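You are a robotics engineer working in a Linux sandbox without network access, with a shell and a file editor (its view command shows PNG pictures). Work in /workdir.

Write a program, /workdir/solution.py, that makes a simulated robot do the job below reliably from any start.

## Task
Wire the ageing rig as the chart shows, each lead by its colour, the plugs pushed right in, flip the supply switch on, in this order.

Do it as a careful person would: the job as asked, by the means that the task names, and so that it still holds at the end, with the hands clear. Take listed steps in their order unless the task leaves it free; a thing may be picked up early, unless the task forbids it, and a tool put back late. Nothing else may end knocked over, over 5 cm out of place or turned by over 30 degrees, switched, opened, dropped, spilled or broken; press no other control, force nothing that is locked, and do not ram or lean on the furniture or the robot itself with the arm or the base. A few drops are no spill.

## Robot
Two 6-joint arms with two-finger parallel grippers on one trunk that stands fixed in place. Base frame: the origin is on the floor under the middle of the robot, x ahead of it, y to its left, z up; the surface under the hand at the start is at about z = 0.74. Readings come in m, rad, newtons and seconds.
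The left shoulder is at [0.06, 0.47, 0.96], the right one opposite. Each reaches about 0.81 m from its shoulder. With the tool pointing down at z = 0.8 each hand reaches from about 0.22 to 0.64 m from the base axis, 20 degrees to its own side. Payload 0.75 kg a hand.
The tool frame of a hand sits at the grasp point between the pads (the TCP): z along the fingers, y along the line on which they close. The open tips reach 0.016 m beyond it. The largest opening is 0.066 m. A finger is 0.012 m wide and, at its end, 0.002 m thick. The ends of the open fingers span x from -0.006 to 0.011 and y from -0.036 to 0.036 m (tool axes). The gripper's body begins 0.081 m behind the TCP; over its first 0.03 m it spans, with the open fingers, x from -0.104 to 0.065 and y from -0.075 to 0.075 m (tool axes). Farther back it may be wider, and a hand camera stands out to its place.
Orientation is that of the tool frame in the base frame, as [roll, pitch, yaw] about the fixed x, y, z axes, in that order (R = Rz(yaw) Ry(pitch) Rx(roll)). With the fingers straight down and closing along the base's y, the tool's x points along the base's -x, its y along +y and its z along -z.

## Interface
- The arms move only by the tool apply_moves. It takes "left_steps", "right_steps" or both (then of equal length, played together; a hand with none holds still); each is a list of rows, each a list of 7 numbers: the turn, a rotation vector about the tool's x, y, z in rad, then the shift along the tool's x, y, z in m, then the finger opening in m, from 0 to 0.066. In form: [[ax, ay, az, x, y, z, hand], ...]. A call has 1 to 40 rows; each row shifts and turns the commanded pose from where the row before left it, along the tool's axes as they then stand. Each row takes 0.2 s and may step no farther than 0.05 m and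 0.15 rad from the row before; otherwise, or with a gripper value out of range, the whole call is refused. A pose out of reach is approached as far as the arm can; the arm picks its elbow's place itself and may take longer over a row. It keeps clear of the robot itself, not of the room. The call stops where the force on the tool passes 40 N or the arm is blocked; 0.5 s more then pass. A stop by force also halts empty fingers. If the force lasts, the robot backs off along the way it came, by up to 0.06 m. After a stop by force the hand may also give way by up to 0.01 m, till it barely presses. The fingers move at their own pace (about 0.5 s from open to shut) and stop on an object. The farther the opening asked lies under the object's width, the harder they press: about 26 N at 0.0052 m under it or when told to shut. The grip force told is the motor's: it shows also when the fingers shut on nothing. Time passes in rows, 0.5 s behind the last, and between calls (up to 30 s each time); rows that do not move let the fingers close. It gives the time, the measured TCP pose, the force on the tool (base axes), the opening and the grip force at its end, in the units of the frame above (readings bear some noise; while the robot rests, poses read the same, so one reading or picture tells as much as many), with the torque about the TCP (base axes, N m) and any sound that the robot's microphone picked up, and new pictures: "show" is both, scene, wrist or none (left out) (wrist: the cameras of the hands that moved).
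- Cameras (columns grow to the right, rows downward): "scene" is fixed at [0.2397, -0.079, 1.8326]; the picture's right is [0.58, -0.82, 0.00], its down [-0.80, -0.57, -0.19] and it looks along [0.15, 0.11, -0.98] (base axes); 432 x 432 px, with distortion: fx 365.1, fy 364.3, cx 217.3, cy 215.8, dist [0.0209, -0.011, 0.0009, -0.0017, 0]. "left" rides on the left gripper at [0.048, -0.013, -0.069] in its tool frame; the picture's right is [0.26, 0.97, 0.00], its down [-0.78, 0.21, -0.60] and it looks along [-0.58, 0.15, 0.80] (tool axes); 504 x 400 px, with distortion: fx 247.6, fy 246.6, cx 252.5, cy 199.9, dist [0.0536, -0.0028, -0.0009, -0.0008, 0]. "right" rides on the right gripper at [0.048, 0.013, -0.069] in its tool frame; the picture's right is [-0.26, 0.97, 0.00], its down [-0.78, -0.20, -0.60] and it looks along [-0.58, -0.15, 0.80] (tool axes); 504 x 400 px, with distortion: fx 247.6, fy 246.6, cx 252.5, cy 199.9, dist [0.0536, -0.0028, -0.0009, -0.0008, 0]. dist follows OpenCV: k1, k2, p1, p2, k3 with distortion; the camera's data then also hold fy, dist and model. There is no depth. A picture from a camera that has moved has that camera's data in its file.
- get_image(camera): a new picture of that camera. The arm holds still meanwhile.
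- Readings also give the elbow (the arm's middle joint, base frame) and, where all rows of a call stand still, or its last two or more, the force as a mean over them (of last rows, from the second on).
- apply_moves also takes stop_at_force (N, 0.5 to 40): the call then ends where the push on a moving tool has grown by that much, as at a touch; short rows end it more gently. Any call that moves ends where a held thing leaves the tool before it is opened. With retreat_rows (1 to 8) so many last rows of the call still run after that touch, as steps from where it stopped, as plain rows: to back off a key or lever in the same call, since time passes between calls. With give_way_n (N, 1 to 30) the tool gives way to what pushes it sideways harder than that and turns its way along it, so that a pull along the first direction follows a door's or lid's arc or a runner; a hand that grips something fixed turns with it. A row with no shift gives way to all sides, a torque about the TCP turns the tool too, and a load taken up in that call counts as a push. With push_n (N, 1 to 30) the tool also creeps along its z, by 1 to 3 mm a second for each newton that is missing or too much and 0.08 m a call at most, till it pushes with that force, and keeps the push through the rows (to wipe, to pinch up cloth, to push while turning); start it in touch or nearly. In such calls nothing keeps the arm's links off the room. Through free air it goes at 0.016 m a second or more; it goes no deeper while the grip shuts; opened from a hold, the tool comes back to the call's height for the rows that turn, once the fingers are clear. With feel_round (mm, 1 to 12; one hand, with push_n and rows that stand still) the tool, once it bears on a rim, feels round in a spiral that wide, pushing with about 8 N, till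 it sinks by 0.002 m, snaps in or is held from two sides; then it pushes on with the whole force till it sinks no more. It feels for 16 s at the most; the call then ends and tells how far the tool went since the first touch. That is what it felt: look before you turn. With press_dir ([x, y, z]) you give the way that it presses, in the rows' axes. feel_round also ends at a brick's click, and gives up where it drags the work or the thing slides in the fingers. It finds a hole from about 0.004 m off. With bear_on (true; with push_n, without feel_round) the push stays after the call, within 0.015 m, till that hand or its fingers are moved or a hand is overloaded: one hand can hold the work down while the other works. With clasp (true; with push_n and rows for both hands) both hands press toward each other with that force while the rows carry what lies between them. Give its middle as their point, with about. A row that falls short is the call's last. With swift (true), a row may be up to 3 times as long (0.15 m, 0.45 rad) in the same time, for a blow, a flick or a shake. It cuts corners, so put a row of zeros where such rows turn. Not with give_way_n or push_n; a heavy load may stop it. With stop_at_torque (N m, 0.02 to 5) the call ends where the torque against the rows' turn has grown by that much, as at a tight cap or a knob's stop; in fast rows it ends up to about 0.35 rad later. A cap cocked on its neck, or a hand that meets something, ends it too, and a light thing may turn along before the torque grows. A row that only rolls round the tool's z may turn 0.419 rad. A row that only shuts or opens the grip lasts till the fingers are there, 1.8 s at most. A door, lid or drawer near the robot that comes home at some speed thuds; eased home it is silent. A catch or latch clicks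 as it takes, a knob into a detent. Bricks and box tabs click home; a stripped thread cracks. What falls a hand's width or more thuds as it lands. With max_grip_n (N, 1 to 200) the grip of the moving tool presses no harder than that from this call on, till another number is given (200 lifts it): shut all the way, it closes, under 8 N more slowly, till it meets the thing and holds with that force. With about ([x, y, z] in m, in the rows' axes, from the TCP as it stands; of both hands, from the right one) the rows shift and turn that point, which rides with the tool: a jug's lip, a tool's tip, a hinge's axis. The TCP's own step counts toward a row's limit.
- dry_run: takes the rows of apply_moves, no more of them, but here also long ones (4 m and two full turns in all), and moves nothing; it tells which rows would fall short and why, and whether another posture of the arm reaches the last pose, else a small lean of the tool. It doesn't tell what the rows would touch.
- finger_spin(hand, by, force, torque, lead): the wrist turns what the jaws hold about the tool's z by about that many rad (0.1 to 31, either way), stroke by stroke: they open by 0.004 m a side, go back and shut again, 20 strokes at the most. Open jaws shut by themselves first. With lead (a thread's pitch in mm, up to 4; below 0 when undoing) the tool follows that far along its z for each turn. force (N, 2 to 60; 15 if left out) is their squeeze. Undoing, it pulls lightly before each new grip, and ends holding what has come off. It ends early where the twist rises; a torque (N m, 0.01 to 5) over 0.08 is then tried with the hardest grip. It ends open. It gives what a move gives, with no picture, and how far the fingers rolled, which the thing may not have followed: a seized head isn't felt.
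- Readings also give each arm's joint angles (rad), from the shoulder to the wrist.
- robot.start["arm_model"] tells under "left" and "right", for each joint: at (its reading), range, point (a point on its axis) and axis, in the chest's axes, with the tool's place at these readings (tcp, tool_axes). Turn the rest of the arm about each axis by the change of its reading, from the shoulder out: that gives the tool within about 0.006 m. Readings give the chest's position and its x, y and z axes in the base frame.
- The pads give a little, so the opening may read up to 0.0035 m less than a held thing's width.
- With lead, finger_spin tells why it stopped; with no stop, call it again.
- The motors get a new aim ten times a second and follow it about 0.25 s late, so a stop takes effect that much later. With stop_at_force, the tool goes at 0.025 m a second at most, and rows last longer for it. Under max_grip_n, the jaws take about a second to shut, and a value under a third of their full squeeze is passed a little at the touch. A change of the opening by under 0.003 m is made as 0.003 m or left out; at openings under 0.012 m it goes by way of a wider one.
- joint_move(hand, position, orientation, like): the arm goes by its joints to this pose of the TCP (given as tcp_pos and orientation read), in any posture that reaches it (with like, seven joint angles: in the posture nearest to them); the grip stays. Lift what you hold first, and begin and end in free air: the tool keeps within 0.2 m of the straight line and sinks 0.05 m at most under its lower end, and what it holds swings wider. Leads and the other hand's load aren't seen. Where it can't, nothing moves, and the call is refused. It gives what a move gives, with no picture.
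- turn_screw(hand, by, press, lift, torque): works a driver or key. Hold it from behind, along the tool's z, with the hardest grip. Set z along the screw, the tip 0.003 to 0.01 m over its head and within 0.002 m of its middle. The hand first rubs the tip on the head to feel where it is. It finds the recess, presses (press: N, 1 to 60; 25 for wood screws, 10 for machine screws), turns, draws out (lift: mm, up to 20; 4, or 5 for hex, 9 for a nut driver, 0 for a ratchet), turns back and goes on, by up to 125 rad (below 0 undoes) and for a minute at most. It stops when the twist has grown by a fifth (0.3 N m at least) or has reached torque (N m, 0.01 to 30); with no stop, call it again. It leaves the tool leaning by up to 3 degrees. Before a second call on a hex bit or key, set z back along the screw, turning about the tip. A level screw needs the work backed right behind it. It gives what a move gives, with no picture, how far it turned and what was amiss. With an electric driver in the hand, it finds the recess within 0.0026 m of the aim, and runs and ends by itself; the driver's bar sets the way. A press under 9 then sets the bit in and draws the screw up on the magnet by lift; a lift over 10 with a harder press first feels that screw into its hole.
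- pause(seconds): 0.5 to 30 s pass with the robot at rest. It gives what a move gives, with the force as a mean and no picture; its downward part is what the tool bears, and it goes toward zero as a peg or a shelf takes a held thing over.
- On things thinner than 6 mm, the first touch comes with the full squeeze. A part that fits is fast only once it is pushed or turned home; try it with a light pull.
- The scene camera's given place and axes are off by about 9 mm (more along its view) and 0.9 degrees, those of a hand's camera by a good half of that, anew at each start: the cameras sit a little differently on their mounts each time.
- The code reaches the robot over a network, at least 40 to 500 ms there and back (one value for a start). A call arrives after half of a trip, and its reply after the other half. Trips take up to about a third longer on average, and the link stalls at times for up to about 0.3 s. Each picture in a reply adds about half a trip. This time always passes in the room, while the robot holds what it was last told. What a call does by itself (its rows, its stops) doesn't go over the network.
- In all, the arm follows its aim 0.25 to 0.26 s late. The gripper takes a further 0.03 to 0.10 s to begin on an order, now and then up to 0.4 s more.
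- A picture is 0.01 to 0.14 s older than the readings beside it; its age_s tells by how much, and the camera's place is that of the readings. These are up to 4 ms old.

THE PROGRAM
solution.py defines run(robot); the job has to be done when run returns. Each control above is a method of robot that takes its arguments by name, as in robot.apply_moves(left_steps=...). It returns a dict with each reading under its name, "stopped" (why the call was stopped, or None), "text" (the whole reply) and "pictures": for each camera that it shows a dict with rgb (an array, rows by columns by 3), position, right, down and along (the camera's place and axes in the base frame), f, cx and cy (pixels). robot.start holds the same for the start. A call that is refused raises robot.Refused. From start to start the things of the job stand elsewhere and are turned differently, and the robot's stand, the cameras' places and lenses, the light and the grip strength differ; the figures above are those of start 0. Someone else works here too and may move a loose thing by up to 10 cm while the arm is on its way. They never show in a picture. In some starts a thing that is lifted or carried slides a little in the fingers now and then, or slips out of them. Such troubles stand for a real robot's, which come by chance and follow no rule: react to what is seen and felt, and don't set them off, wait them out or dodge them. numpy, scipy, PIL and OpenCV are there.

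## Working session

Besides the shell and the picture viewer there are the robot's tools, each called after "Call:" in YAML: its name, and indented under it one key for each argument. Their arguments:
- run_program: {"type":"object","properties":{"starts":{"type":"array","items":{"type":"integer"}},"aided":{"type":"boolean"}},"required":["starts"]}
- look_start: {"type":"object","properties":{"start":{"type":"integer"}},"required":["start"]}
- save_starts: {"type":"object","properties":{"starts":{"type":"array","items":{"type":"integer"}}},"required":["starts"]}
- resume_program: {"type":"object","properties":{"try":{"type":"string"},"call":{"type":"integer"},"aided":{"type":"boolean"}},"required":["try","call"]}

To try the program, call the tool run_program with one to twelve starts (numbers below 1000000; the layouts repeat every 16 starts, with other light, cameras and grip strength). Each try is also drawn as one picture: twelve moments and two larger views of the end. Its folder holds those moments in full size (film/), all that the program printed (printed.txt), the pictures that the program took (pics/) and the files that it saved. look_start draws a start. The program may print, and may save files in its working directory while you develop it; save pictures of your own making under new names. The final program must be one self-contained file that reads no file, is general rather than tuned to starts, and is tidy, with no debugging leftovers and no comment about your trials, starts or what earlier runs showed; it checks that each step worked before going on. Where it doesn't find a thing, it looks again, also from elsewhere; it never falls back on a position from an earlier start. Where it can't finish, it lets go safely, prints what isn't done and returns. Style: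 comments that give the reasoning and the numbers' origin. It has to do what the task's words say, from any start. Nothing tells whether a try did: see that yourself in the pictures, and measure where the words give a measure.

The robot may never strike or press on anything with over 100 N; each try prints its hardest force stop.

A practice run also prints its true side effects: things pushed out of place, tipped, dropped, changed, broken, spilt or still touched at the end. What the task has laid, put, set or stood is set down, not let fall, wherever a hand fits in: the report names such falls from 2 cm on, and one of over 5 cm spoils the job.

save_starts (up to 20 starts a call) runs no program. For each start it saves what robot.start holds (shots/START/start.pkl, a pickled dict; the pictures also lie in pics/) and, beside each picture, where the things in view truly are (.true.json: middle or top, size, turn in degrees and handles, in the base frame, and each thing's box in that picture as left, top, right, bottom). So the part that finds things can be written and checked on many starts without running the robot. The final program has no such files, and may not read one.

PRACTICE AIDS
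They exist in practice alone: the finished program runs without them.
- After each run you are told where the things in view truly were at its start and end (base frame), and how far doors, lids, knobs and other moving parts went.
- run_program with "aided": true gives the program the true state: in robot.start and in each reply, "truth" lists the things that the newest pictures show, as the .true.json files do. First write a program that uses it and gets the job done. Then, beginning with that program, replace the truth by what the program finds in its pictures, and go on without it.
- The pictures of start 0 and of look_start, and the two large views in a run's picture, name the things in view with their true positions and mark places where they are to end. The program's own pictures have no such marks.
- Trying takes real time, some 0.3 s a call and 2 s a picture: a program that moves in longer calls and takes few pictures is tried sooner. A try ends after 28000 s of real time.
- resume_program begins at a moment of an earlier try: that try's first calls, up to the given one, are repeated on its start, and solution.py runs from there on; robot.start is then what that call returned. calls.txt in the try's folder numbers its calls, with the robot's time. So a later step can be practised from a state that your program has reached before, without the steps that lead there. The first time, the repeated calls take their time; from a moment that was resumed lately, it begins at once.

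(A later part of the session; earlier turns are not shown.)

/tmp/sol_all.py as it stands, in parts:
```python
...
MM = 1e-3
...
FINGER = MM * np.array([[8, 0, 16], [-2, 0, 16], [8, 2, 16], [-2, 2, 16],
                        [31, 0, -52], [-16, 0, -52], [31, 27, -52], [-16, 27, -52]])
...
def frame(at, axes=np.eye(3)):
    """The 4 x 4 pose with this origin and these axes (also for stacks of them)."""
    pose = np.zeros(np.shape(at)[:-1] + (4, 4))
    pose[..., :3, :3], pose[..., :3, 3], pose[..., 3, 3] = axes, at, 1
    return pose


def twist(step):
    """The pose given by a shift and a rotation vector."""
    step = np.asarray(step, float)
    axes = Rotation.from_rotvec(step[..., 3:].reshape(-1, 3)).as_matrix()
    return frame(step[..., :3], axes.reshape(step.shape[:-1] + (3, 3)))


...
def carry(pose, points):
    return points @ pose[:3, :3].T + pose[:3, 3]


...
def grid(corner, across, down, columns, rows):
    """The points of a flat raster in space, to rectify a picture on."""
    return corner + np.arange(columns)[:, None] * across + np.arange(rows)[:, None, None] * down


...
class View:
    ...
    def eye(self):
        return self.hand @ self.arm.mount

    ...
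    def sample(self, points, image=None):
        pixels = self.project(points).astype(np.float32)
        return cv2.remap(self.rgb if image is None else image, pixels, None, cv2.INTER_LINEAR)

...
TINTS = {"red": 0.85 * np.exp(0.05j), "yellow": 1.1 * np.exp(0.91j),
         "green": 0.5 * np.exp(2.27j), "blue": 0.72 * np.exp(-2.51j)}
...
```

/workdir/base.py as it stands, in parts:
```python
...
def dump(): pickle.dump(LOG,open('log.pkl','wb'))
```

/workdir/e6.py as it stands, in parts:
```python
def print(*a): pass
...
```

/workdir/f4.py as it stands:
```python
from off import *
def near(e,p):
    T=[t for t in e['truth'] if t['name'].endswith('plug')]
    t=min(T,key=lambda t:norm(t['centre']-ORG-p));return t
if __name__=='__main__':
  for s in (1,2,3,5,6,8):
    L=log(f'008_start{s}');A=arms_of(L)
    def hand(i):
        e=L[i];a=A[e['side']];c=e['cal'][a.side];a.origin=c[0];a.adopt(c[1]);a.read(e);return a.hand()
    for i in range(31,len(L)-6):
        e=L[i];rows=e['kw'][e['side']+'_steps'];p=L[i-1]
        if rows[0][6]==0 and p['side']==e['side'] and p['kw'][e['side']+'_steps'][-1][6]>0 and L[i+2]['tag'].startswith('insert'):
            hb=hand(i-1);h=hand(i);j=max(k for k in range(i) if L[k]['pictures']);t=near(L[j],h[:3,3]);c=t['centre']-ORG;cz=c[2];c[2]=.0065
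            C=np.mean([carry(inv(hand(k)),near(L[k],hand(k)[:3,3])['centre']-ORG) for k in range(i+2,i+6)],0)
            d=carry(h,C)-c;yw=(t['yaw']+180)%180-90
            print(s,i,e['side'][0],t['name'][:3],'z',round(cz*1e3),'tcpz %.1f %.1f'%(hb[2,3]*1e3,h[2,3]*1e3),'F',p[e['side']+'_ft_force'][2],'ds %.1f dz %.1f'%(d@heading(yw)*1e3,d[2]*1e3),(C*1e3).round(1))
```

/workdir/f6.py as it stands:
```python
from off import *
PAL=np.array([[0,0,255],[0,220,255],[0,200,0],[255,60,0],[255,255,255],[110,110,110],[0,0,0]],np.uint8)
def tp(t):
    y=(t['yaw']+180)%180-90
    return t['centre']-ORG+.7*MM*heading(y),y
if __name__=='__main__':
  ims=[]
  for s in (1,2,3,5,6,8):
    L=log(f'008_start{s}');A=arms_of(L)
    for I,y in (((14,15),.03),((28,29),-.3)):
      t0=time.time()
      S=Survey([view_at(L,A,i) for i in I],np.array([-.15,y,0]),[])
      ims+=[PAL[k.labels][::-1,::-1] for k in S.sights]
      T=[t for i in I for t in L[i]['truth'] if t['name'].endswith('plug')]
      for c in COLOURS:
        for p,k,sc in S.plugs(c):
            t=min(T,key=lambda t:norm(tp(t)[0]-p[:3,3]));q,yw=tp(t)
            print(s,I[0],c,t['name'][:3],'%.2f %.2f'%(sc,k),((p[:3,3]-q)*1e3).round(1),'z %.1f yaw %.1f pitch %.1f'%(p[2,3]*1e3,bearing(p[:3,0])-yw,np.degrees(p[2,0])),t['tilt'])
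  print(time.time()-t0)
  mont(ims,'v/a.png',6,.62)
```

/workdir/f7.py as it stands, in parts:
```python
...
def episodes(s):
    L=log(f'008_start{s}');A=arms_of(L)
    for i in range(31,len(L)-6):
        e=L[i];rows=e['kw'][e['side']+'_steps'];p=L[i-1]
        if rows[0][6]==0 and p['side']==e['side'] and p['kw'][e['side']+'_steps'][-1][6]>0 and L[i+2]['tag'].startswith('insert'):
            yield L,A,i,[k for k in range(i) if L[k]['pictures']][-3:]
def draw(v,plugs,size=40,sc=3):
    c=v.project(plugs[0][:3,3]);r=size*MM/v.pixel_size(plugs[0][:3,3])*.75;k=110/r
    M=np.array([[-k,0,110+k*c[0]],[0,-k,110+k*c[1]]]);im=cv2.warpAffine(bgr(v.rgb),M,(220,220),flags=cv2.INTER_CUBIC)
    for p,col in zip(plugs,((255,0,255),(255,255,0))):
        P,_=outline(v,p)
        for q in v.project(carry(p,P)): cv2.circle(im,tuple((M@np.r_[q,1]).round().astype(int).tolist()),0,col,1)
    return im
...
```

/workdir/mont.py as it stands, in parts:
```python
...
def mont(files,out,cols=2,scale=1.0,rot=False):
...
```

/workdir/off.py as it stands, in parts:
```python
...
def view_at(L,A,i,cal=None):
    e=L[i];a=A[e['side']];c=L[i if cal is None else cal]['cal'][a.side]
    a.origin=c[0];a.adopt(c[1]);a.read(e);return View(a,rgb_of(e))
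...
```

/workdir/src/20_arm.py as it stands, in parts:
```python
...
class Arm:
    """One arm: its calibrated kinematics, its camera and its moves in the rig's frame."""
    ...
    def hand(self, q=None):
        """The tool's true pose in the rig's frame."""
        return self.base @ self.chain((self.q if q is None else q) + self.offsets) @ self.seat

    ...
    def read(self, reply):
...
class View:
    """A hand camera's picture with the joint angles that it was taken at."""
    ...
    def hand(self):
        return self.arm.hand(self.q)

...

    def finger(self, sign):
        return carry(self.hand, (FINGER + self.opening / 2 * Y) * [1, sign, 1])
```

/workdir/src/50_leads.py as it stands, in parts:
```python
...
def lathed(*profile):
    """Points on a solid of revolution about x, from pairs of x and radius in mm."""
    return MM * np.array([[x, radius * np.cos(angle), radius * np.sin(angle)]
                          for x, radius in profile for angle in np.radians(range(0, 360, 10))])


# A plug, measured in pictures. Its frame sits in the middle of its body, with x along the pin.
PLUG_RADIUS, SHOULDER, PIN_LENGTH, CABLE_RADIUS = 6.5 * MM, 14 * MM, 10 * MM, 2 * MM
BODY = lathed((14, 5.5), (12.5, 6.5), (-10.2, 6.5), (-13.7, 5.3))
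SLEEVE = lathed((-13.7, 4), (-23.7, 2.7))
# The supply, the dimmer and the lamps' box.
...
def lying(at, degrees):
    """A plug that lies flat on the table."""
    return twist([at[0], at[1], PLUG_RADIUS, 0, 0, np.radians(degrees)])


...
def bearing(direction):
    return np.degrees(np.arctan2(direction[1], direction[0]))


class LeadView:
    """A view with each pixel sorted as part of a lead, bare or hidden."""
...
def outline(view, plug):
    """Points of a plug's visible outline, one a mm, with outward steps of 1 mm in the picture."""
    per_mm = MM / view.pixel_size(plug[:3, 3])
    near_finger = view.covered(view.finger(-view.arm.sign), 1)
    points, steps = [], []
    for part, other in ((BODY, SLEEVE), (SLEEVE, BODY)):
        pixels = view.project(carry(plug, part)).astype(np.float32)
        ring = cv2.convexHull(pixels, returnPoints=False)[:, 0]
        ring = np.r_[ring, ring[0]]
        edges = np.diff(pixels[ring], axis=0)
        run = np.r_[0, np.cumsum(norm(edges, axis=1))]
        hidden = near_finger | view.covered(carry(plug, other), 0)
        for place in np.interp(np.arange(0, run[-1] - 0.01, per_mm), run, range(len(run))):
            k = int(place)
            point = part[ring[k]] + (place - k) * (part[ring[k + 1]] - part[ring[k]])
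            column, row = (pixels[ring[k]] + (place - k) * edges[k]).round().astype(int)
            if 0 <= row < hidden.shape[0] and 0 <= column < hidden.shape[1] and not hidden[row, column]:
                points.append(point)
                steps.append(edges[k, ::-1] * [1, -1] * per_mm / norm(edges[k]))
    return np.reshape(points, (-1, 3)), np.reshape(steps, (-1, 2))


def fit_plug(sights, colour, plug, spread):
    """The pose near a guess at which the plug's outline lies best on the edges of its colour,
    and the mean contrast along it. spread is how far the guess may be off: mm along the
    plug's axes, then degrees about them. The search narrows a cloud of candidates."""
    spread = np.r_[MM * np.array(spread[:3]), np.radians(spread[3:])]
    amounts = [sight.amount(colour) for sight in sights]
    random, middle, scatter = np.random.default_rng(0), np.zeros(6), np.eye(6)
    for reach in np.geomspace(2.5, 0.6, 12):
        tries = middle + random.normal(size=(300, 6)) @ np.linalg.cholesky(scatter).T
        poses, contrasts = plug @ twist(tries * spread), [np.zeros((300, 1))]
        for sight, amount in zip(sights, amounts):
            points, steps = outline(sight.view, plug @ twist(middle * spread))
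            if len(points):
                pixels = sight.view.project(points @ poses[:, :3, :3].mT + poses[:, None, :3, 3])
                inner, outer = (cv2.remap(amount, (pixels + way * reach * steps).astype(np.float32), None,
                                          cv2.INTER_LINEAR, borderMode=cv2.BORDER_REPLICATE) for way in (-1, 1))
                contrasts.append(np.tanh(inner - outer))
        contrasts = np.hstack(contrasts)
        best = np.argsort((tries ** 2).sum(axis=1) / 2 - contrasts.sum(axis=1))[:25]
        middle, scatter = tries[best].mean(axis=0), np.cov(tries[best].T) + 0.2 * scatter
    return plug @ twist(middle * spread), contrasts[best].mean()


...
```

View /workdir/v/b.png

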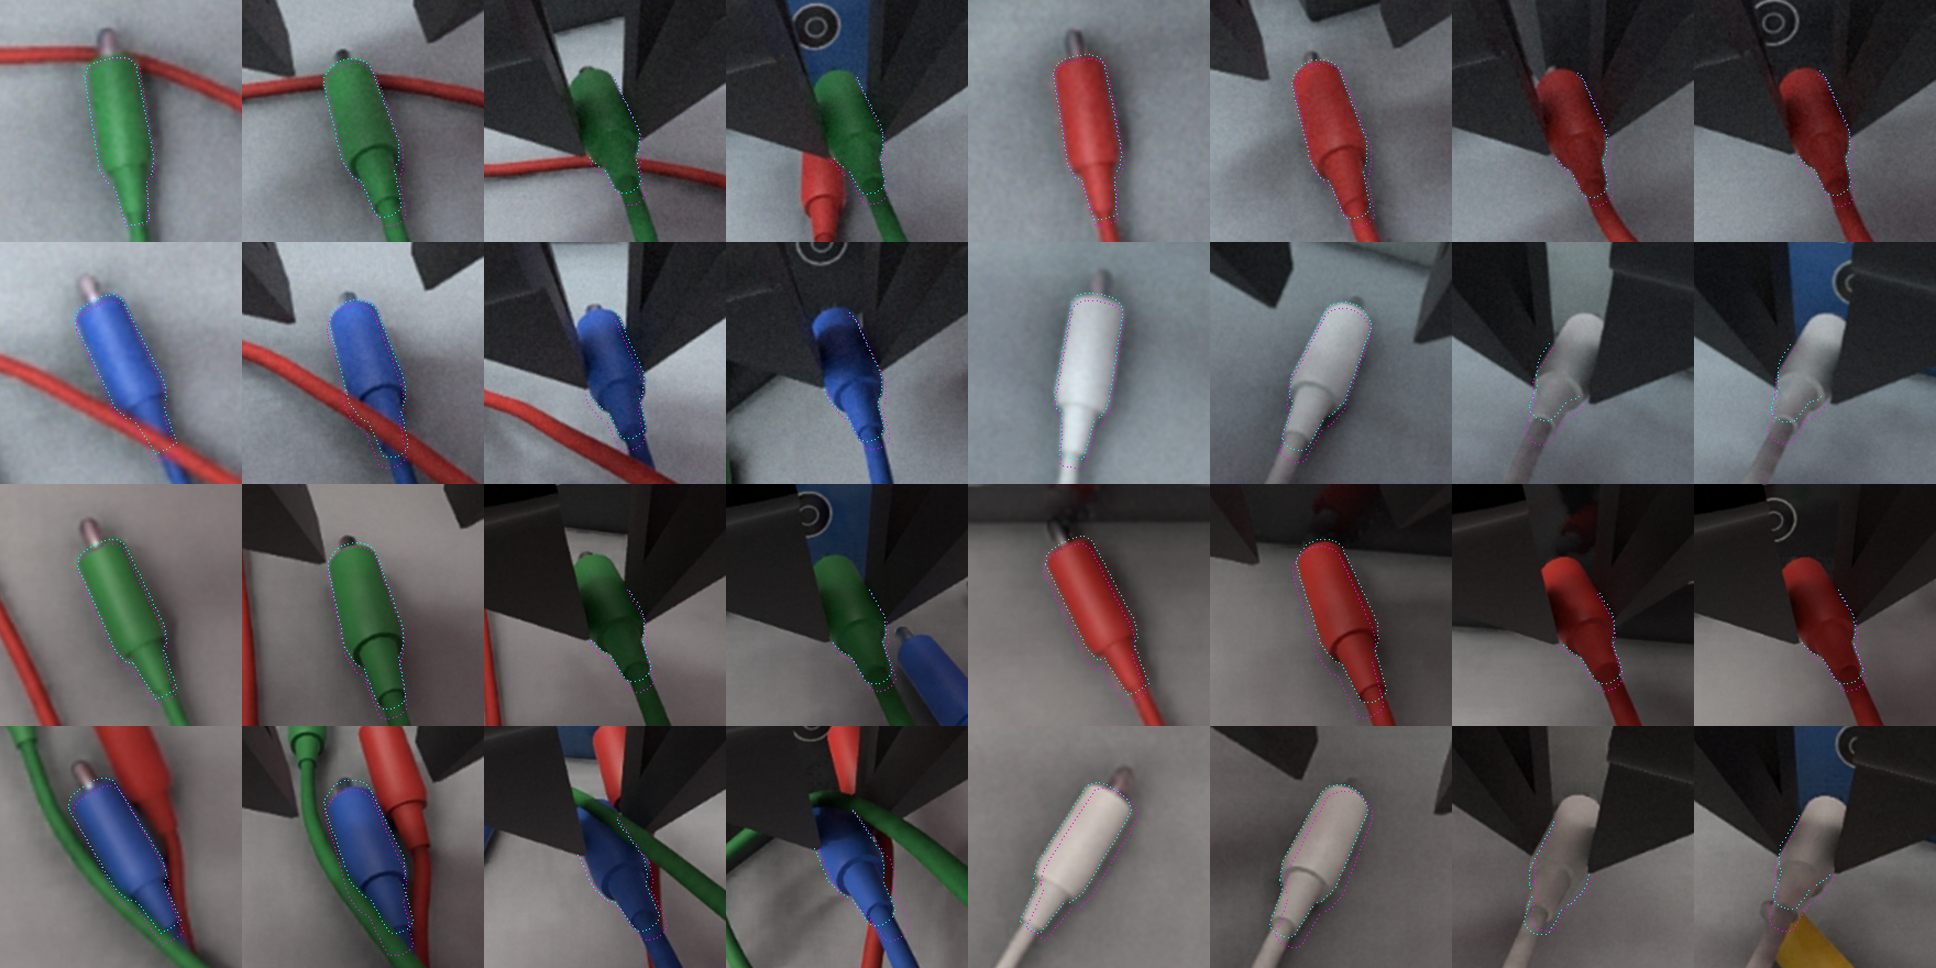

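```bash
cd /workdir; python3 - <<'E'
s=open('src/20_arm.py').read()
s=s.replace('''    def finger(self, sign):
        return carry(self.hand, (FINGER + self.opening / 2 * Y) * [1, sign, 1])
''','''    def finger(self, sign, share=1.0):
        """The corners of a finger, or of this share of its length."""
        corners = np.r_[FINGER[:4], FINGER[:4] + share * (FINGER[4:] - FINGER[:4])]
        return carry(self.hand, (corners + self.opening / 2 * Y) * [1, sign, 1])
''')
open('src/20_arm.py','w').write(s)
s=open('src/50_leads.py').read()
s=s.replace("view.finger(-view.arm.sign), 1)","view.finger(-view.arm.sign, 0.6), 1)")
open('src/50_leads.py','w').write(s)
E
cat > f8.py <<'E'
from f7 import *
import off
D=[]
for s in (1,2,3,5,6,8):
    for L,A,i,J in episodes(s):
        h=view_at(L,A,J[2]).hand
        t=near(L[J[1]],h[:3,3]);col=t['name'].split()[0];q,y=tp(t);T=lying(q,y)
        def V(j):
            v=view_at(L,A,j);a=copy.copy(v.arm);a.robot=a.reply=None;v.arm=a;v.rgb=v.rgb.astype(np.uint8);return v
        C=np.mean([carry(inv(V(k).hand),tp(near(L[k],V(k).hand[:3,3]))[0]) for k in range(i+2,i+6)],0)
        a=A[L[i]['side']];a.read(L[i]);h=a.hand()
        D.append(dict(s=s,i=i,col=col,T=T,h=h,C=C,tilt=near(L[i+3],V(i+3).hand[:3,3])['tilt'],v=[(vars(V(j)) | dict(arm=vars(V(j).arm))) for j in (J[0],J[1],i+1,i+3)]))
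pickle.dump(D,open('fitset.pkl','wb'))
E
python3 f8.py
cat > f9.py <<'E'
from f7 import *
import off
D=pickle.load(open('fitset.pkl','rb'))
def mk(d):
    v=View.__new__(View);v.__dict__.update(d);a=Arm.__new__(Arm);a.__dict__.update(d['arm']);v.arm=a;v.rgb=v.rgb.astype(np.float32);return v
def ev(show=False,sp=(1,.4,2,0,2,1)):
  R=[];ims=[]
  for d in D:
    if (d['s'],d['i'])==(5,129): continue
    V=[mk(x) for x in d['v']];col=d['col'];T=d['T'];r=[col=='white']
    n=None
    for v in V[:2]:
        S=LeadView(v);p,k=off.fit_plug([S],col,T@twist([.002,-.002,0,0,0,.1]),(2,2,0,0,0,8));g=inv(T)@p;r+=[*g[:2,3]*1e3,bearing(g[:3,0]),k]
    h=d['h'];yaw=bearing(h[:3,1])-90
    G=inv(h)@lying(p[:3,3],yaw);G[1,3]=0;Tr=frame(d['C'],G[:3,:3])
    for v in V[2:]:
        S=LeadView(v);p,k=off.fit_plug([S],col,v.hand@G,sp);g=inv(v.hand@Tr)@p
        r+=[*carry(g,.02*X)*1e3-[20,0,0],np.degrees(g[2,0]),k]
        ims.append(draw(v,[v.hand@Tr,p]))
    R.append(r)
  R=np.array(R)
  np.set_printoptions(precision=2,suppress=True,linewidth=200)
  for w in (0,1): print('mean',R[R[:,0]==w,1:].mean(0));print('sd  ',R[R[:,0]==w,1:].std(0))
  return R,ims
if __name__=='__main__':
  R,ims=ev();mont([ims[2*k+j] for k in range(len(R)) if R[k,0] for j in (0,1)]+ims[:12],'v/b.png',8,1.1)
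E
time python3 f9.py
```

```text
mean [ 1.02  0.51  1.05  0.38  1.64  0.63  0.16  0.5   2.34  0.2  -0.34 -0.72  0.51  2.38  0.17 -0.08 -0.51  0.51]
sd   [0.82 2.22 3.36 0.07 1.28 1.43 0.48 0.07 0.92 0.37 0.69 0.72 0.07 0.88 0.43 1.24 0.98 0.11]
mean [ 1.56  0.23  0.16  0.53  2.1   0.28  0.23  0.61  3.04  0.1   1.03 -2.65  0.3   2.93  0.04  0.6  -3.08  0.43]
sd   [0.51 0.94 0.32 0.04 0.59 0.83 0.29 0.07 0.4  0.25 0.86 0.71 0.09 0.39 0.12 0.51 0.5  0.06]
real	0m13.897s
user	0m13.851s
sys	0m0.244s
```

```bash
cd /workdir; cat > f10.py <<'E'
from f9 import *
R,ims=ev()
DD=[d for d in D if (d['s'],d['i'])!=(5,129)]
for d,r in zip(DD,R):
    if abs(r[2])>2.5 or abs(r[6])>2.5 or abs(r[11])>1.5 or abs(r[16])>1.5: print(d['s'],d['i'],d['col'],d['tilt'],r[1:])
def amount(self,colour):
    rel=cv2.GaussianBlur(self.view.rgb,(0,0),.7)/self.neutral
    if colour=='white': return (2*rel.min(axis=2)).astype(np.float32)
    ratio=2.5*(np.sqrt(rel+.1)@np.exp(2j*np.pi*np.arange(3)/3))/TINTS[colour]
    return np.clip(ratio.real-abs(ratio.imag),0,None).astype(np.float32)
LeadView.amount=amount
R,ims=ev()
for d,r in zip(DD,R):
    if abs(r[2])>2.5 or abs(r[6])>2.5 or abs(r[11])>1.5 or abs(r[16])>1.5: print(d['s'],d['i'],d['col'],d['tilt'],r[1:])
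mont([ims[2*k+j] for k in range(len(R)) if R[k,0] or abs(R[k,[11,16]]).max()>1.5 for j in (0,1)],'v/b.png',8,1.1)
E
time python3 f10.py
```

```text
mean [ 1.02  0.51  1.05  0.38  1.64  0.63  0.16  0.5   2.34  0.2  -0.34 -0.72  0.51  2.38  0.17 -0.08 -0.51  0.51]
sd   [0.82 2.22 3.36 0.07 1.28 1.43 0.48 0.07 0.92 0.37 0.69 0.72 0.07 0.88 0.43 1.24 0.98 0.11]
mean [ 1.56  0.23  0.16  0.53  2.1   0.28  0.23  0.61  3.04  0.1   1.03 -2.65  0.3   2.93  0.04  0.6  -3.08  0.43]
sd   [0.51 0.94 0.32 0.04 0.59 0.83 0.29 0.07 0.4  0.25 0.86 0.71 0.09 0.39 0.12 0.51 0.5  0.06]
1 152 white 91 [ 2.06  0.73 -0.48  0.49  1.94  0.87 -0.27  0.64  2.53  0.16  2.1  -1.28  0.31  2.57  0.06  0.7  -2.66  0.54]
1 176 white 90 [ 1.17 -0.87  0.4   0.53  1.59 -0.62  0.24  0.54  2.98  0.04  1.92 -2.2   0.21  2.42  0.12 -0.22 -4.02  0.38]
2 114 red 90 [ 3.94  8.56  2.34  0.22  2.09  0.81 -0.17  0.57  2.69  0.83 -0.92 -0.67  0.39  2.87  1.22 -2.46 -2.88  0.31]
2 183 white 90 [ 2.01  0.44 -0.01  0.53  2.54  0.55  0.15  0.64  2.8   0.2   0.44 -3.2   0.39  2.73  0.12  1.6  -2.47  0.44]
3 166 white 90 [ 1.13 -0.01  0.18  0.52  1.86  0.26  0.48  0.62  3.38  0.47  2.11 -1.61  0.24  3.1   0.07  0.1  -3.53  0.47]
5 106 red 135 [ 2.02 -0.24  0.49  0.49  2.04 -0.42  0.41  0.64  3.79  0.2  -2.61 -0.44  0.56  4.01 -0.25 -4.02  0.98  0.25]
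6 161 blue 90 [ 0.45 -0.98  1.25  0.3   1.16 -1.85 -0.04  0.36  1.39  0.18 -0.49 -1.48  0.24  1.8  -0.05  3.82 -1.12  0.11]
6 186 yellow 90 [ 1.93 -7.81 20.12  0.12  6.66  5.99 -0.61  0.45  4.66 -0.14 -1.67  1.01  0.52  4.69 -0.28 -1.29  1.24  0.51]
6 259 white 90 [ 1.63 -0.92  0.11  0.59  1.17 -0.7   0.48  0.64  2.33 -0.37  1.89 -2.52  0.21  2.29 -0.2   0.69 -3.52  0.38]
8 109 blue 90 [ 0.72  1.    0.03  0.34  1.4   1.13 -0.11  0.5   2.26 -0.07 -0.27 -0.27  0.52  2.49  0.02 -1.51 -1.24  0.52]
mean [ 0.97  0.49  0.9   0.38  1.63  0.63  0.12  0.51  2.54  0.27 -0.48 -0.74  0.5   2.58  0.24 -0.3  -0.66  0.5 ]
sd   [0.83 2.32 2.89 0.07 1.14 1.43 0.45 0.08 0.83 0.39 0.68 0.67 0.08 0.79 0.42 1.21 0.89 0.1 ]
mean [ 1.52  0.18  0.03  0.42  2.18  0.29  0.23  0.51  3.11  0.14  0.49 -2.77  0.21  3.07  0.02  0.24 -2.89  0.33]
sd   [0.52 0.94 0.3  0.03 0.58 0.83 0.29 0.06 0.33 0.23 0.9  0.81 0.08 0.37 0.17 0.52 0.64 0.06]
2 114 red 90 [ 3.96  8.48  3.04  0.22  2.11  0.8  -0.27  0.57  2.66  0.92 -1.11 -0.93  0.36  3.13  0.99 -2.71 -2.6   0.29]
3 166 white 90 [ 1.03 -0.07  0.1   0.41  1.94  0.25  0.37  0.5   3.37  0.54  2.1  -1.39  0.15  3.32  0.2  -0.7  -4.    0.39]
5 106 red 135 [ 1.93 -0.22  0.47  0.48  2.1  -0.41  0.37  0.68  4.12  0.23 -3.06 -0.7   0.6   3.94 -0.3  -4.02  1.29  0.29]
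5 166 yellow 90 [ 1.11  0.87 -0.16  0.4   1.46  0.86 -0.48  0.52  4.15  0.29 -1.51  0.15  0.52  4.16  0.26 -0.87  0.26  0.55]
6 161 blue 90 [ 0.73 -1.1   0.93  0.28  1.05 -1.88 -0.03  0.35  1.54  0.11 -0.01 -0.87  0.22  1.87 -0.14  4.02 -1.21  0.1 ]
6 186 yellow 90 [-0.2  -8.69 17.13  0.13  5.49  5.97 -0.53  0.41  4.43  0.1  -1.3   0.87  0.51  4.31  0.01 -1.03  0.69  0.52]
6 259 white 90 [ 1.58 -0.93  0.04  0.46  1.39 -0.61  0.66  0.5   2.52 -0.17  1.6  -2.32  0.17  2.48 -0.27  0.48 -2.93  0.29]
8 109 blue 90 [ 0.72  1.08 -0.04  0.34  1.44  1.11 -0.14  0.5   2.43  0.08 -0.3  -0.19  0.51  2.64  0.11 -1.81 -1.44  0.5 ]
real	0m33.919s
user	0m33.479s
sys	0m0.462s
```

View /workdir/v/b.png

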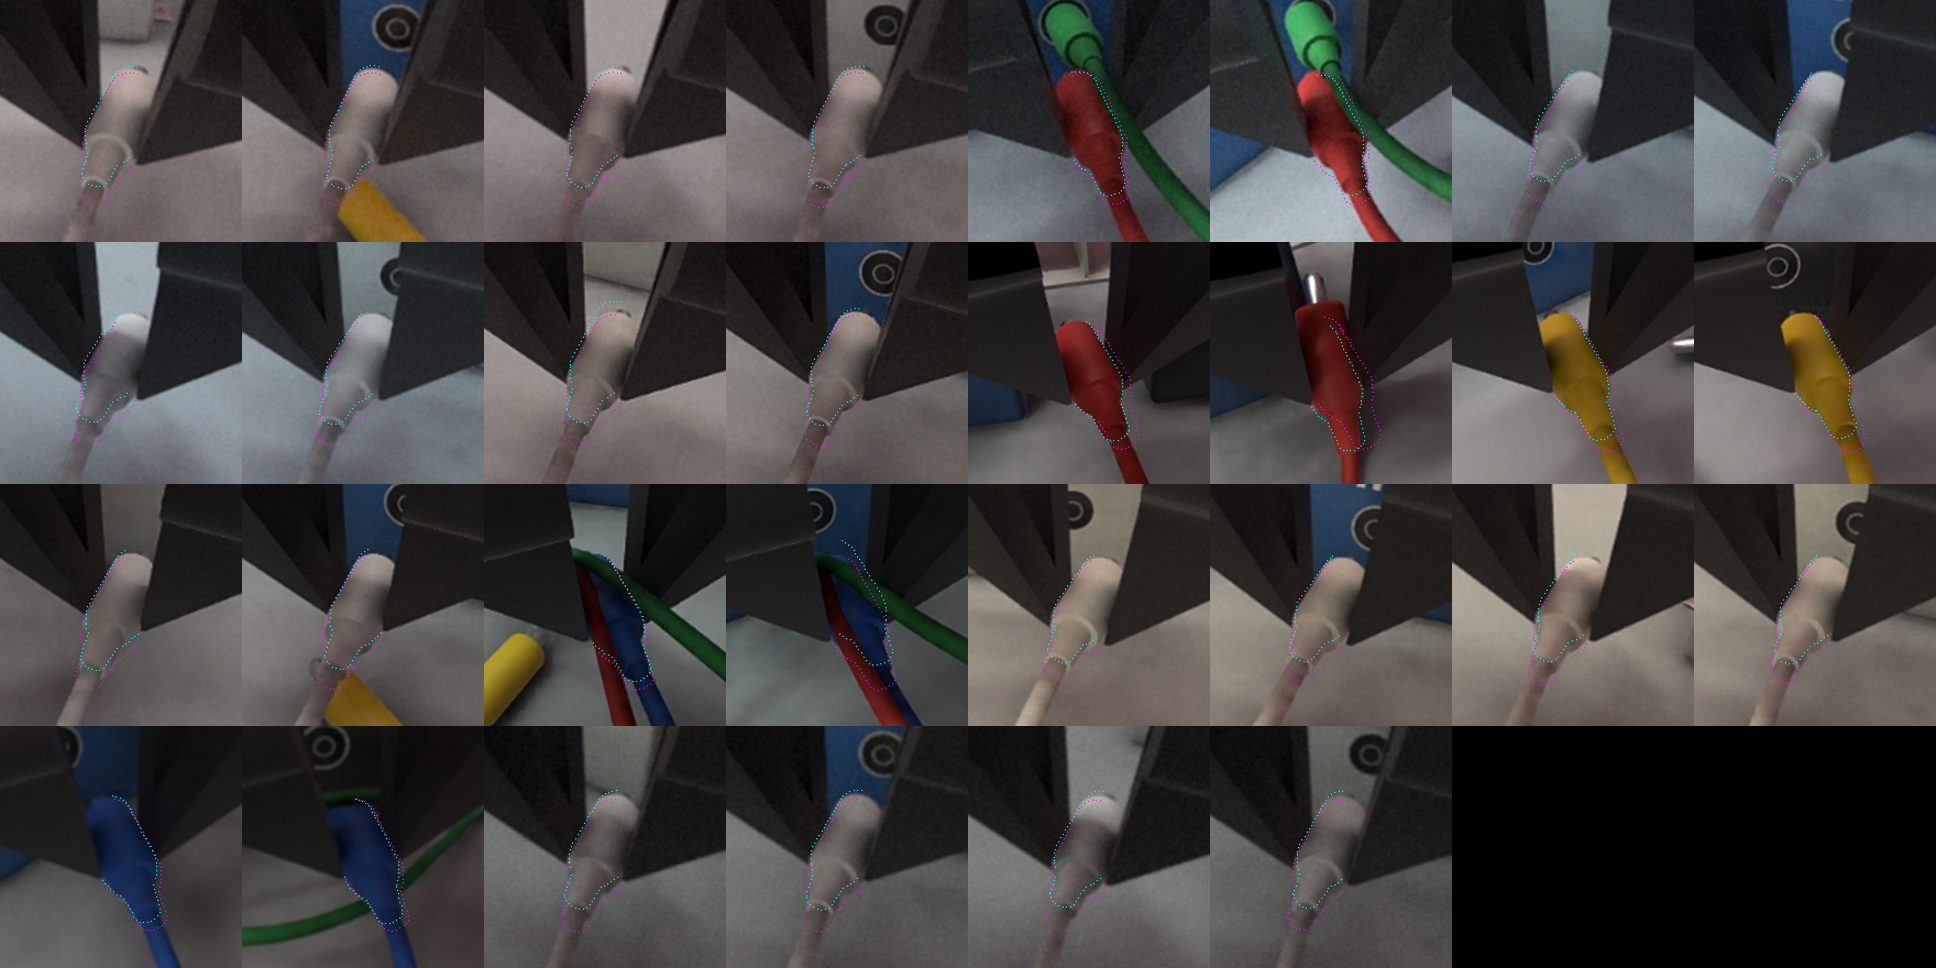

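```bash
cd /workdir; sed -i 's/view.finger(-view.arm.sign, 0.6), 1)/view.finger(-view.arm.sign, 0.35), 1)/' src/50_leads.py; cat > f11.py <<'E'
from f9 import *
# mean rectified picture of plugs seen from above, aligned by fit
acc=[];acc2=[]
for d in D:
    if d['col']=='white' or (d['s'],d['i']) in ((5,129),(2,114),(6,186),(6,161),(5,106)): continue
    for k,a in ((0,acc),(1,acc2)):
        v=mk(d['v'][k]);S=LeadView(v);p,q=fit_plug([S],d['col'],d['T'],(2,2,0,0,0,8))
        ray=carry(inv(p),v.eye[:3,3])
        if q>.36:
            am=v.sample(carry(p,grid(np.array([.03,.015,0]),-.1*MM*Y,-.1*MM*X,300,700)),S.amount(d['col']));a.append((am/np.percentile(am,85),ray,(inv(d['T'])@p)[0,3]))
ims=[]
for a in (acc,acc2):
    m=np.mean([x[0] for x in a],0);ray=np.mean([x[1] for x in a],0);print(len(a),ray,np.mean([x[2] for x in a]))
    im=bgr(m*200);im[abs(m-.5)<.02]=(0,255,0)
    for part in (BODY,SLEEVE):
        P=ray+(part-ray)*(ray[2]/(ray[2]-part[:,2:]));px=np.c_[150-P[:,1]*1e4,300-P[:,0]*1e4]
        cv2.polylines(im,[cv2.convexHull(px.round().astype(np.int32))],True,(0,0,255))
    ims.append(im)
mont(ims,'v/a.png',2,1.2)
E
python3 f11.py
```

```text
24 [-0.0449  0.0032  0.176 ] 0.0007306314120521266
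30 [-0.0747  0.0109  0.087 ] 0.0012959141932959498
```

View /workdir/v/a.png

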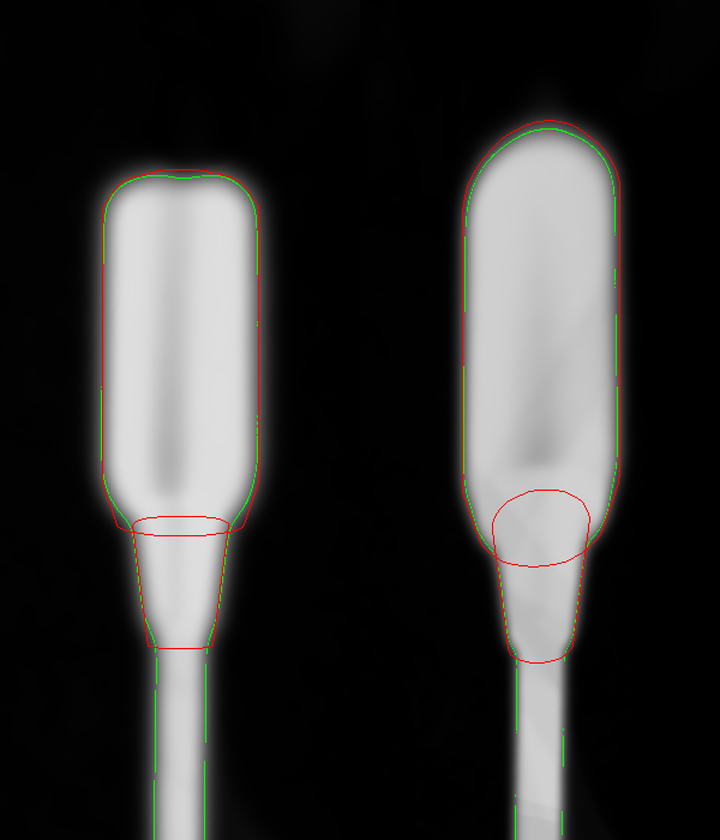

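```bash
cd /workdir; python3 - <<'E'
s=open('src/50_leads.py').read()
s=s.replace("6.5 * MM, 14 * MM, 10 * MM","6.5 * MM, 13 * MM, 10 * MM").replace("lathed((14, 5.5), (12.5, 6.5), (-10.2, 6.5), (-13.7, 5.3))","lathed((13, 5.2), (11.5, 6.4), (-10, 6.4), (-13, 5.2))").replace("lathed((-13.7, 4), (-23.7, 2.7))","lathed((-13, 4), (-23, 2.6))")
s=s.replace("np.geomspace(2.5, 0.6, 12)","np.geomspace(2.5, 0.8, 10)")
open('src/50_leads.py','w').write(s)
E
sed -i 's/ORG+.7\*MM/ORG+2*MM/' f6.py
sed -i "s/==(5,129): continue/ in ((5,129),(2,114),(6,186),(6,161),(5,106)): continue/" f9.py
cat > f10.py <<'E'
from f9 import *
for sp in ((1,.4,2,0,2,1),(.5,.4,1.5,0,1,.7),(2,.5,2,0,6,1)):
    R,ims=ev(sp=sp);print(R[:,11].round(1));print(R[:,16].round(1))
E
python3 f10.py
```

```text
mean [1.38 0.63 0.42 0.52 1.54 0.6  0.3  0.61 1.91 0.17 0.15 0.05 0.61 1.92 0.15 0.42 0.31 0.62]
sd   [0.65 1.02 0.48 0.05 1.01 1.07 0.54 0.05 0.8  0.37 0.54 0.76 0.05 0.75 0.39 0.64 0.9  0.05]
mean [ 2.01  0.26  0.15  0.66  2.57  0.32  0.15  0.66  2.93  0.36  0.62 -2.44  0.37  2.9   0.23  0.81 -2.21  0.51]
sd   [0.51 0.93 0.28 0.04 0.81 0.81 0.37 0.07 0.54 0.21 0.86 0.88 0.1  0.56 0.22 0.53 0.55 0.07]
[-0.1 -0.4 -0.1  0.1  0.5  0.4 -0.3 -0.6  1.   1.6  0.2  0.5  0.7  0.   0.3 -0.1 -0.   0.6 -0.1  2.9  0.6 -0.2  0.4 -1.   0.5  0.8  0.2  0.5  0.5 -0.5  0.7 -0.   1.  -0.2 -0.4 -0.7  0.2  0.4  0.7
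  0.2]
[-0.1  1.3  0.3  1.1  1.4  1.4  0.1 -0.7  1.3  1.5  0.3  0.4  1.5  0.1  0.1  1.1 -0.2  0.8  0.3  0.7  0.2  0.8  0.1 -0.4  1.3  0.1  0.5  0.9 -0.4  0.4  1.2  0.9  0.7 -0.1  0.8  0.3 -1.1  0.3  1.5
  0.2]
mean [1.38 0.63 0.42 0.52 1.54 0.6  0.3  0.61 2.03 0.16 0.04 0.01 0.6  2.04 0.17 0.25 0.13 0.61]
sd   [0.65 1.02 0.48 0.05 1.01 1.07 0.54 0.05 0.94 0.37 0.56 0.29 0.05 0.93 0.39 0.64 0.33 0.05]
mean [ 2.01  0.26  0.15  0.66  2.57  0.32  0.15  0.66  2.73  0.52  0.92 -1.23  0.34  2.72  0.35  1.27 -0.98  0.49]
sd   [0.51 0.93 0.28 0.04 0.81 0.81 0.37 0.07 0.62 0.26 0.44 0.21 0.1  0.57 0.22 0.53 0.26 0.08]
[ 0.  -0.2 -0.4 -0.   0.5  1.1  0.7 -0.7  0.9  1.2 -0.8  0.6  1.4  0.7  0.2 -0.1 -0.3  0.3 -0.4  0.2  0.6 -0.3 -0.1 -1.5  1.3  0.4 -0.1  0.5  0.3  0.6  0.7  0.3  1.6 -0.1 -0.  -0.8 -0.2  0.3  1.1
  0.9]
[-0.   1.1  0.1  0.6  1.2  1.8  0.7 -0.8  1.2  1.3 -0.8  0.5  1.8  0.2  0.   0.7 -0.4  0.6 -0.2  1.3  0.3  0.7 -0.2 -1.   1.8 -0.   0.2  0.8  0.7  0.1  0.9  1.1  1.3  0.   0.8 -0.2 -1.1  0.4  1.8
  0.8]
mean [ 1.38  0.63  0.42  0.52  1.54  0.6   0.3   0.61  1.82  0.17  0.17 -0.07  0.61  1.85  0.15  0.62  0.82  0.63]
sd   [0.65 1.02 0.48 0.05 1.01 1.07 0.54 0.05 0.81 0.38 0.86 2.35 0.05 0.66 0.4  0.86 1.96 0.05]
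mean [ 2.01  0.26  0.15  0.66  2.57  0.32  0.15  0.66  3.25  0.57 -1.26 -7.17  0.41  3.57  0.29 -2.09 -9.74  0.54]
sd   [0.51 0.93 0.28 0.04 0.81 0.81 0.37 0.07 0.9  0.27 1.38 4.56 0.09 0.72 0.2  0.91 2.77 0.07]
[-0.2 -1.1 -0.3  0.   0.3 -0.5 -3.2 -0.7  1.1  2.   1.5  0.5 -2.9 -3.5  0.4 -0.3  0.1  0.9  0.4 -1.2  0.6 -0.3  0.7 -0.2 -0.6  1.1  0.5  0.3  0.8 -2.5  0.7 -1.   0.4 -0.4 -1.1 -0.5  0.7  0.2  0.1
 -0.2]
[-0.3  1.3  0.4  1.6  1.5 -0.3 -2.3 -0.7  1.6  1.9  1.8  0.2 -2.6 -2.8 -0.   1.6 -0.1  1.1  0.8 -2.9  0.2  1.4  0.5  0.2 -1.8  0.2  1.   1.  -1.4  0.8  1.6 -3.5 -2.1 -0.3  0.9  0.8 -1.1  0.1 -1.5
 -1. ]
```

```bash
cd /workdir; cat > f12.py <<'E'
import re
for s in (1,2,3,5,6,8):
    row=[]
    for l in open(f'runs/008_start{s}/out.txt'):
        m=re.match(r'\d+ (F \S+|wiggle|relaxed) \[(.*?)\] \S+ (\S+) \[(.*?)\]',l)
        if m: row.append(f"{m[1][0] if m[1][0]!='F' else ''}{float(m[4].split()[0]):.1f}({float(m[2].split()[0]):.0f})")
        if 'RESULT' in l: res=' '.join(l.split()[3:])
        if 'relaxed' in l: print(s,res[:40].ljust(38),' '.join(row[1:]));row=[]
E
python3 f12.py
```

```text
1 4 right 0 [ 0. -0.1 -0.2] True 20      -9.4(-9) -8.4(-8) -7.2(-7) -6.4(-6) -5.0(-5) -0.2(-1) r-0.3(-1)
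1 C right 0 [ 0. -0.2 -0.1] True 20      -8.3(-8) -7.4(-7) -6.4(-6) -5.0(-5) -4.1(-4) -0.3(-0) r-0.3(-0)
1 B right 0 [ 0. -0.7 0.5] True -16      -9.4(-9) -9.1(-9) -8.1(-8) -6.8(-7) -4.6(-5) -2.7(-3) w0.1(-0) r-0.0(-0)
1 D right 0 [ 0. 0.1 -1. ] True 16       -8.9(-8) -6.6(-6) -5.6(-5) -4.7(-4) -0.7(-0) r-0.7(-0)
1 A right 0 [ 0. -0.3 -0.9] True 20      -8.5(-8) -8.1(-8) -7.3(-7) -6.1(-6) -4.4(-4) -0.7(-0) r-0.8(-0)
1 IN left 0 [ 0. -1.5 -0.6] True 20      -8.0(-8) -7.0(-7) -5.8(-6) -5.0(-5) -4.3(-4) -0.2(-0) r-0.2(-0)
1 OUT left 0 [0. 1.6 0.5] True 20        -8.3(-8) -7.4(-7) -6.0(-6) -5.2(-5) -4.4(-4) -0.5(-1) r-0.5(-1)
2 4 right 0 [ 0. -0.7 0.9] True -16      -9.4(-9) -8.1(-8) -7.5(-7) -5.9(-6) -4.5(-5) -2.1(-3) w0.3(-1) r-0.2(-1)
2 C right 30 [ 0. 0.1 -0. ] False -18    -8.9(-9) -8.8(-9) -8.5(-9) -8.4(-9) -8.1(-9) -7.9(-9) w-7.8(-9) w-7.2(-9) r-9.0(-10)
2 B right 0 [ 0. -1.6 0.8] True -16      -10.1(-10) -9.7(-9) -8.6(-8) -7.4(-7) -5.5(-5) -2.6(-3) w-0.5(-0) r-0.5(-1)
2 1 right 30 [ 0. -1. -0.9] False 4      -11.3(-12) -8.6(-8) r-8.6(-8)
2 D right 30 [0. 0.2 0.2] True 20        -8.5(-9) -7.5(-7) -5.9(-6) -4.5(-5) -4.2(-4) -0.4(-0) r-0.5(-0)
2 2 left -20 [ 0. -0.3 -0. ] True 16     -10.0(-10) -7.6(-7) -5.8(-6) -4.7(-4) -0.6(-0) r-0.5(-0)
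2 IN left 0 [ 0. -0.8 -0.2] True 20      -8.2(-8) -7.4(-8) -6.0(-6) -5.1(-5) -4.1(-4) -0.3(-0) r-0.3(-0)
2 OUT left 0 [0. 0.4 0.6] True 20        -8.2(-8) -7.5(-7) -6.2(-6) -5.2(-5) -4.1(-4) -0.4(-0) r-0.4(-0)
3 4 right 0 [ 0. -0.5 -0.6] True -16     -9.0(-9) -8.7(-8) -7.5(-7) -6.4(-6) -5.2(-5) -2.3(-2) w-0.1(-0) r-0.6(-0)
3 C right 0 [ 0. -0.7 1.1] True -16      -9.9(-10) -8.4(-8) -7.6(-7) -6.2(-6) -5.0(-5) -2.4(-2) w-0.8(-1) r-0.8(-1)
3 1 right 30 [ 0. -0.1 1. ] False 20     -10.3(-10) -9.5(-9) -8.9(-8) -8.5(-8) -6.0(-5) -5.1(-5) r-5.1(-5)
3 D right 0 [ 0. -0.7 0.4] True 16       -8.4(-8) -7.6(-8) -5.8(-6) -4.8(-5) -1.3(-1) r-1.3(-1)
3 2 left -20 [ 0. -0.8 -0.5] True 20     -10.0(-10) -8.8(-8) -6.0(-6) -5.1(-5) -4.7(-4) -0.3(-0) r-0.4(-0)
3 IN left 0 [0. 0.6 0.5] True 20         -9.7(-9) -8.9(-8) -8.1(-8) -7.4(-7) -5.2(-5) -0.7(-0) r-0.9(-0)
5 4 right 0 [ 0. -0.1 0.9] True 20       -9.0(-9) -7.6(-8) -6.2(-6) -5.7(-6) -4.1(-4) -0.4(-0) r-0.3(-0)
5 C right 0 [0. 0. 0.7] True 20          -9.3(-9) -7.9(-8) -7.0(-7) -6.0(-6) -4.7(-5) -0.2(-1) r-0.3(-1)
5 B right 0 [ 0. 1. -0.9] True 16        -8.9(-9) -8.2(-8) -7.0(-7) -5.2(-5) -1.6(-1) r-1.1(-1)
5 1 right 30 [ 0. 0.2 -1.1] False 0.5    r-11.9(-13)
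5 D right 30 [ 0. -1.4 -1.4] False -18   -26.5(-27) -26.3(-26) -26.2(-26) -25.7(-26) -25.8(-26) -24.8(-25) w-24.1(-24) w-6.6(-6) r-6.1(-6)
5 A right 0 [ 0. -0.3 1.3] True 20       -8.6(-8) -7.4(-7) -6.1(-6) -5.2(-5) -4.5(-4) -0.8(-0) r-0.9(-0)
5 IN left 0 [0. 3.1 0.6] True -16        -9.6(-10) -8.9(-9) -8.3(-8) -7.6(-8) -5.7(-6) -4.7(-5) w-1.3(-1) r-0.9(-1)
6 4 right 0 [0. 1.6 2.4] False -18       -9.6(-9) -9.5(-9) -9.4(-9) -8.9(-9) -5.9(-6) -4.8(-5) w-4.5(-5) w-4.3(-5) r-4.3(-5)
6 C right 0 [ 0. 0.3 -0.1] True 16       -8.2(-8) -7.4(-7) -6.1(-6) -4.6(-5) -0.9(-0) r-1.0(-0)
6 B right 0 [0. 0.4 2.7] False -18       -9.2(-9) -9.0(-9) -8.3(-8) -7.7(-7) -6.0(-6) -5.6(-6) w-5.3(-5) w-5.0(-5) r-5.2(-5)
6 1 right 30 [ 0. -0.5 0.5] True 20      -8.9(-8) -8.0(-7) -7.0(-7) -5.5(-5) -4.5(-4) -0.9(-1) r-0.9(-1)
6 D right 0 [ 0. 0.3 -0.7] True 20       -8.2(-8) -7.6(-7) -6.0(-5) -5.2(-5) -4.6(-4) -0.7(-0) r-1.1(-0)
6 3 right 10 [ 0. -0.1 1.1] True -16     -9.7(-9) -8.8(-8) -7.6(-8) -6.2(-6) -4.8(-5) -3.0(-3) w-0.8(-1) r-0.7(-1)
6 A right 0 [ 0. -1.7 0.1] True 20       -8.7(-9) -7.2(-7) -5.7(-6) -5.1(-5) -4.5(-4) -0.3(-0) r-0.5(-0)
6 2 left -20 [ 0. 0.2 -0.6] True 20      -8.9(-9) -7.9(-8) -6.2(-6) -5.4(-5) -4.5(-4) -0.5(-0) r-0.8(-0)
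6 IN left 0 [0. 0.1 0.5] True 20         -9.3(-9) -8.1(-8) -7.3(-7) -5.9(-6) -4.7(-5) -0.4(-0) r-0.7(-0)
6 OUT left 0 [0. 0.4 1.1] True 20        -8.7(-9) -7.0(-7) -6.8(-7) -5.2(-5) -3.4(-4) -0.4(-0) r-0.4(-0)
8 4 right 0 [ 0. -0.3 -0.4] True 20      -9.1(-9) -7.2(-7) -6.3(-6) -5.4(-5) -4.4(-4) -0.5(-0) r-0.2(-0)
8 C right 0 [ 0. 1.7 -0.7] True 16       -8.0(-8) -7.1(-7) -5.5(-5) -4.4(-5) -0.5(-1) r-0.5(-0)
8 B right 0 [0. 0.5 2.2] True -18        -8.7(-9) -7.3(-7) -6.0(-6) -4.9(-5) -4.6(-5) -2.9(-3) w-2.3(-3) w-0.1(-1) r-0.2(-1)
8 D right 0 [ 0. 1.1 -0.9] True 16       -8.5(-8) -7.3(-7) -5.7(-5) -4.7(-4) -0.7(-0) r-0.7(-0)
8 2 left -20 [ 0. -0.2 -1.6] True 16     -8.8(-9) -8.7(-9) -8.4(-9) -4.7(-5) -0.1(-0) r-0.1(-0)
8 IN left 0 [ 0. -0.6 -0.6] True 16      -8.9(-8) -7.5(-7) -5.6(-5) -4.4(-4) -0.7(-0) r-0.9(-0)
8 OUT left 0 [ 0. -0.1 0.3] True 20      -8.7(-8) -7.1(-7) -5.8(-6) -5.4(-5) -4.1(-4) -0.5(-0) r-0.6(-0)
```

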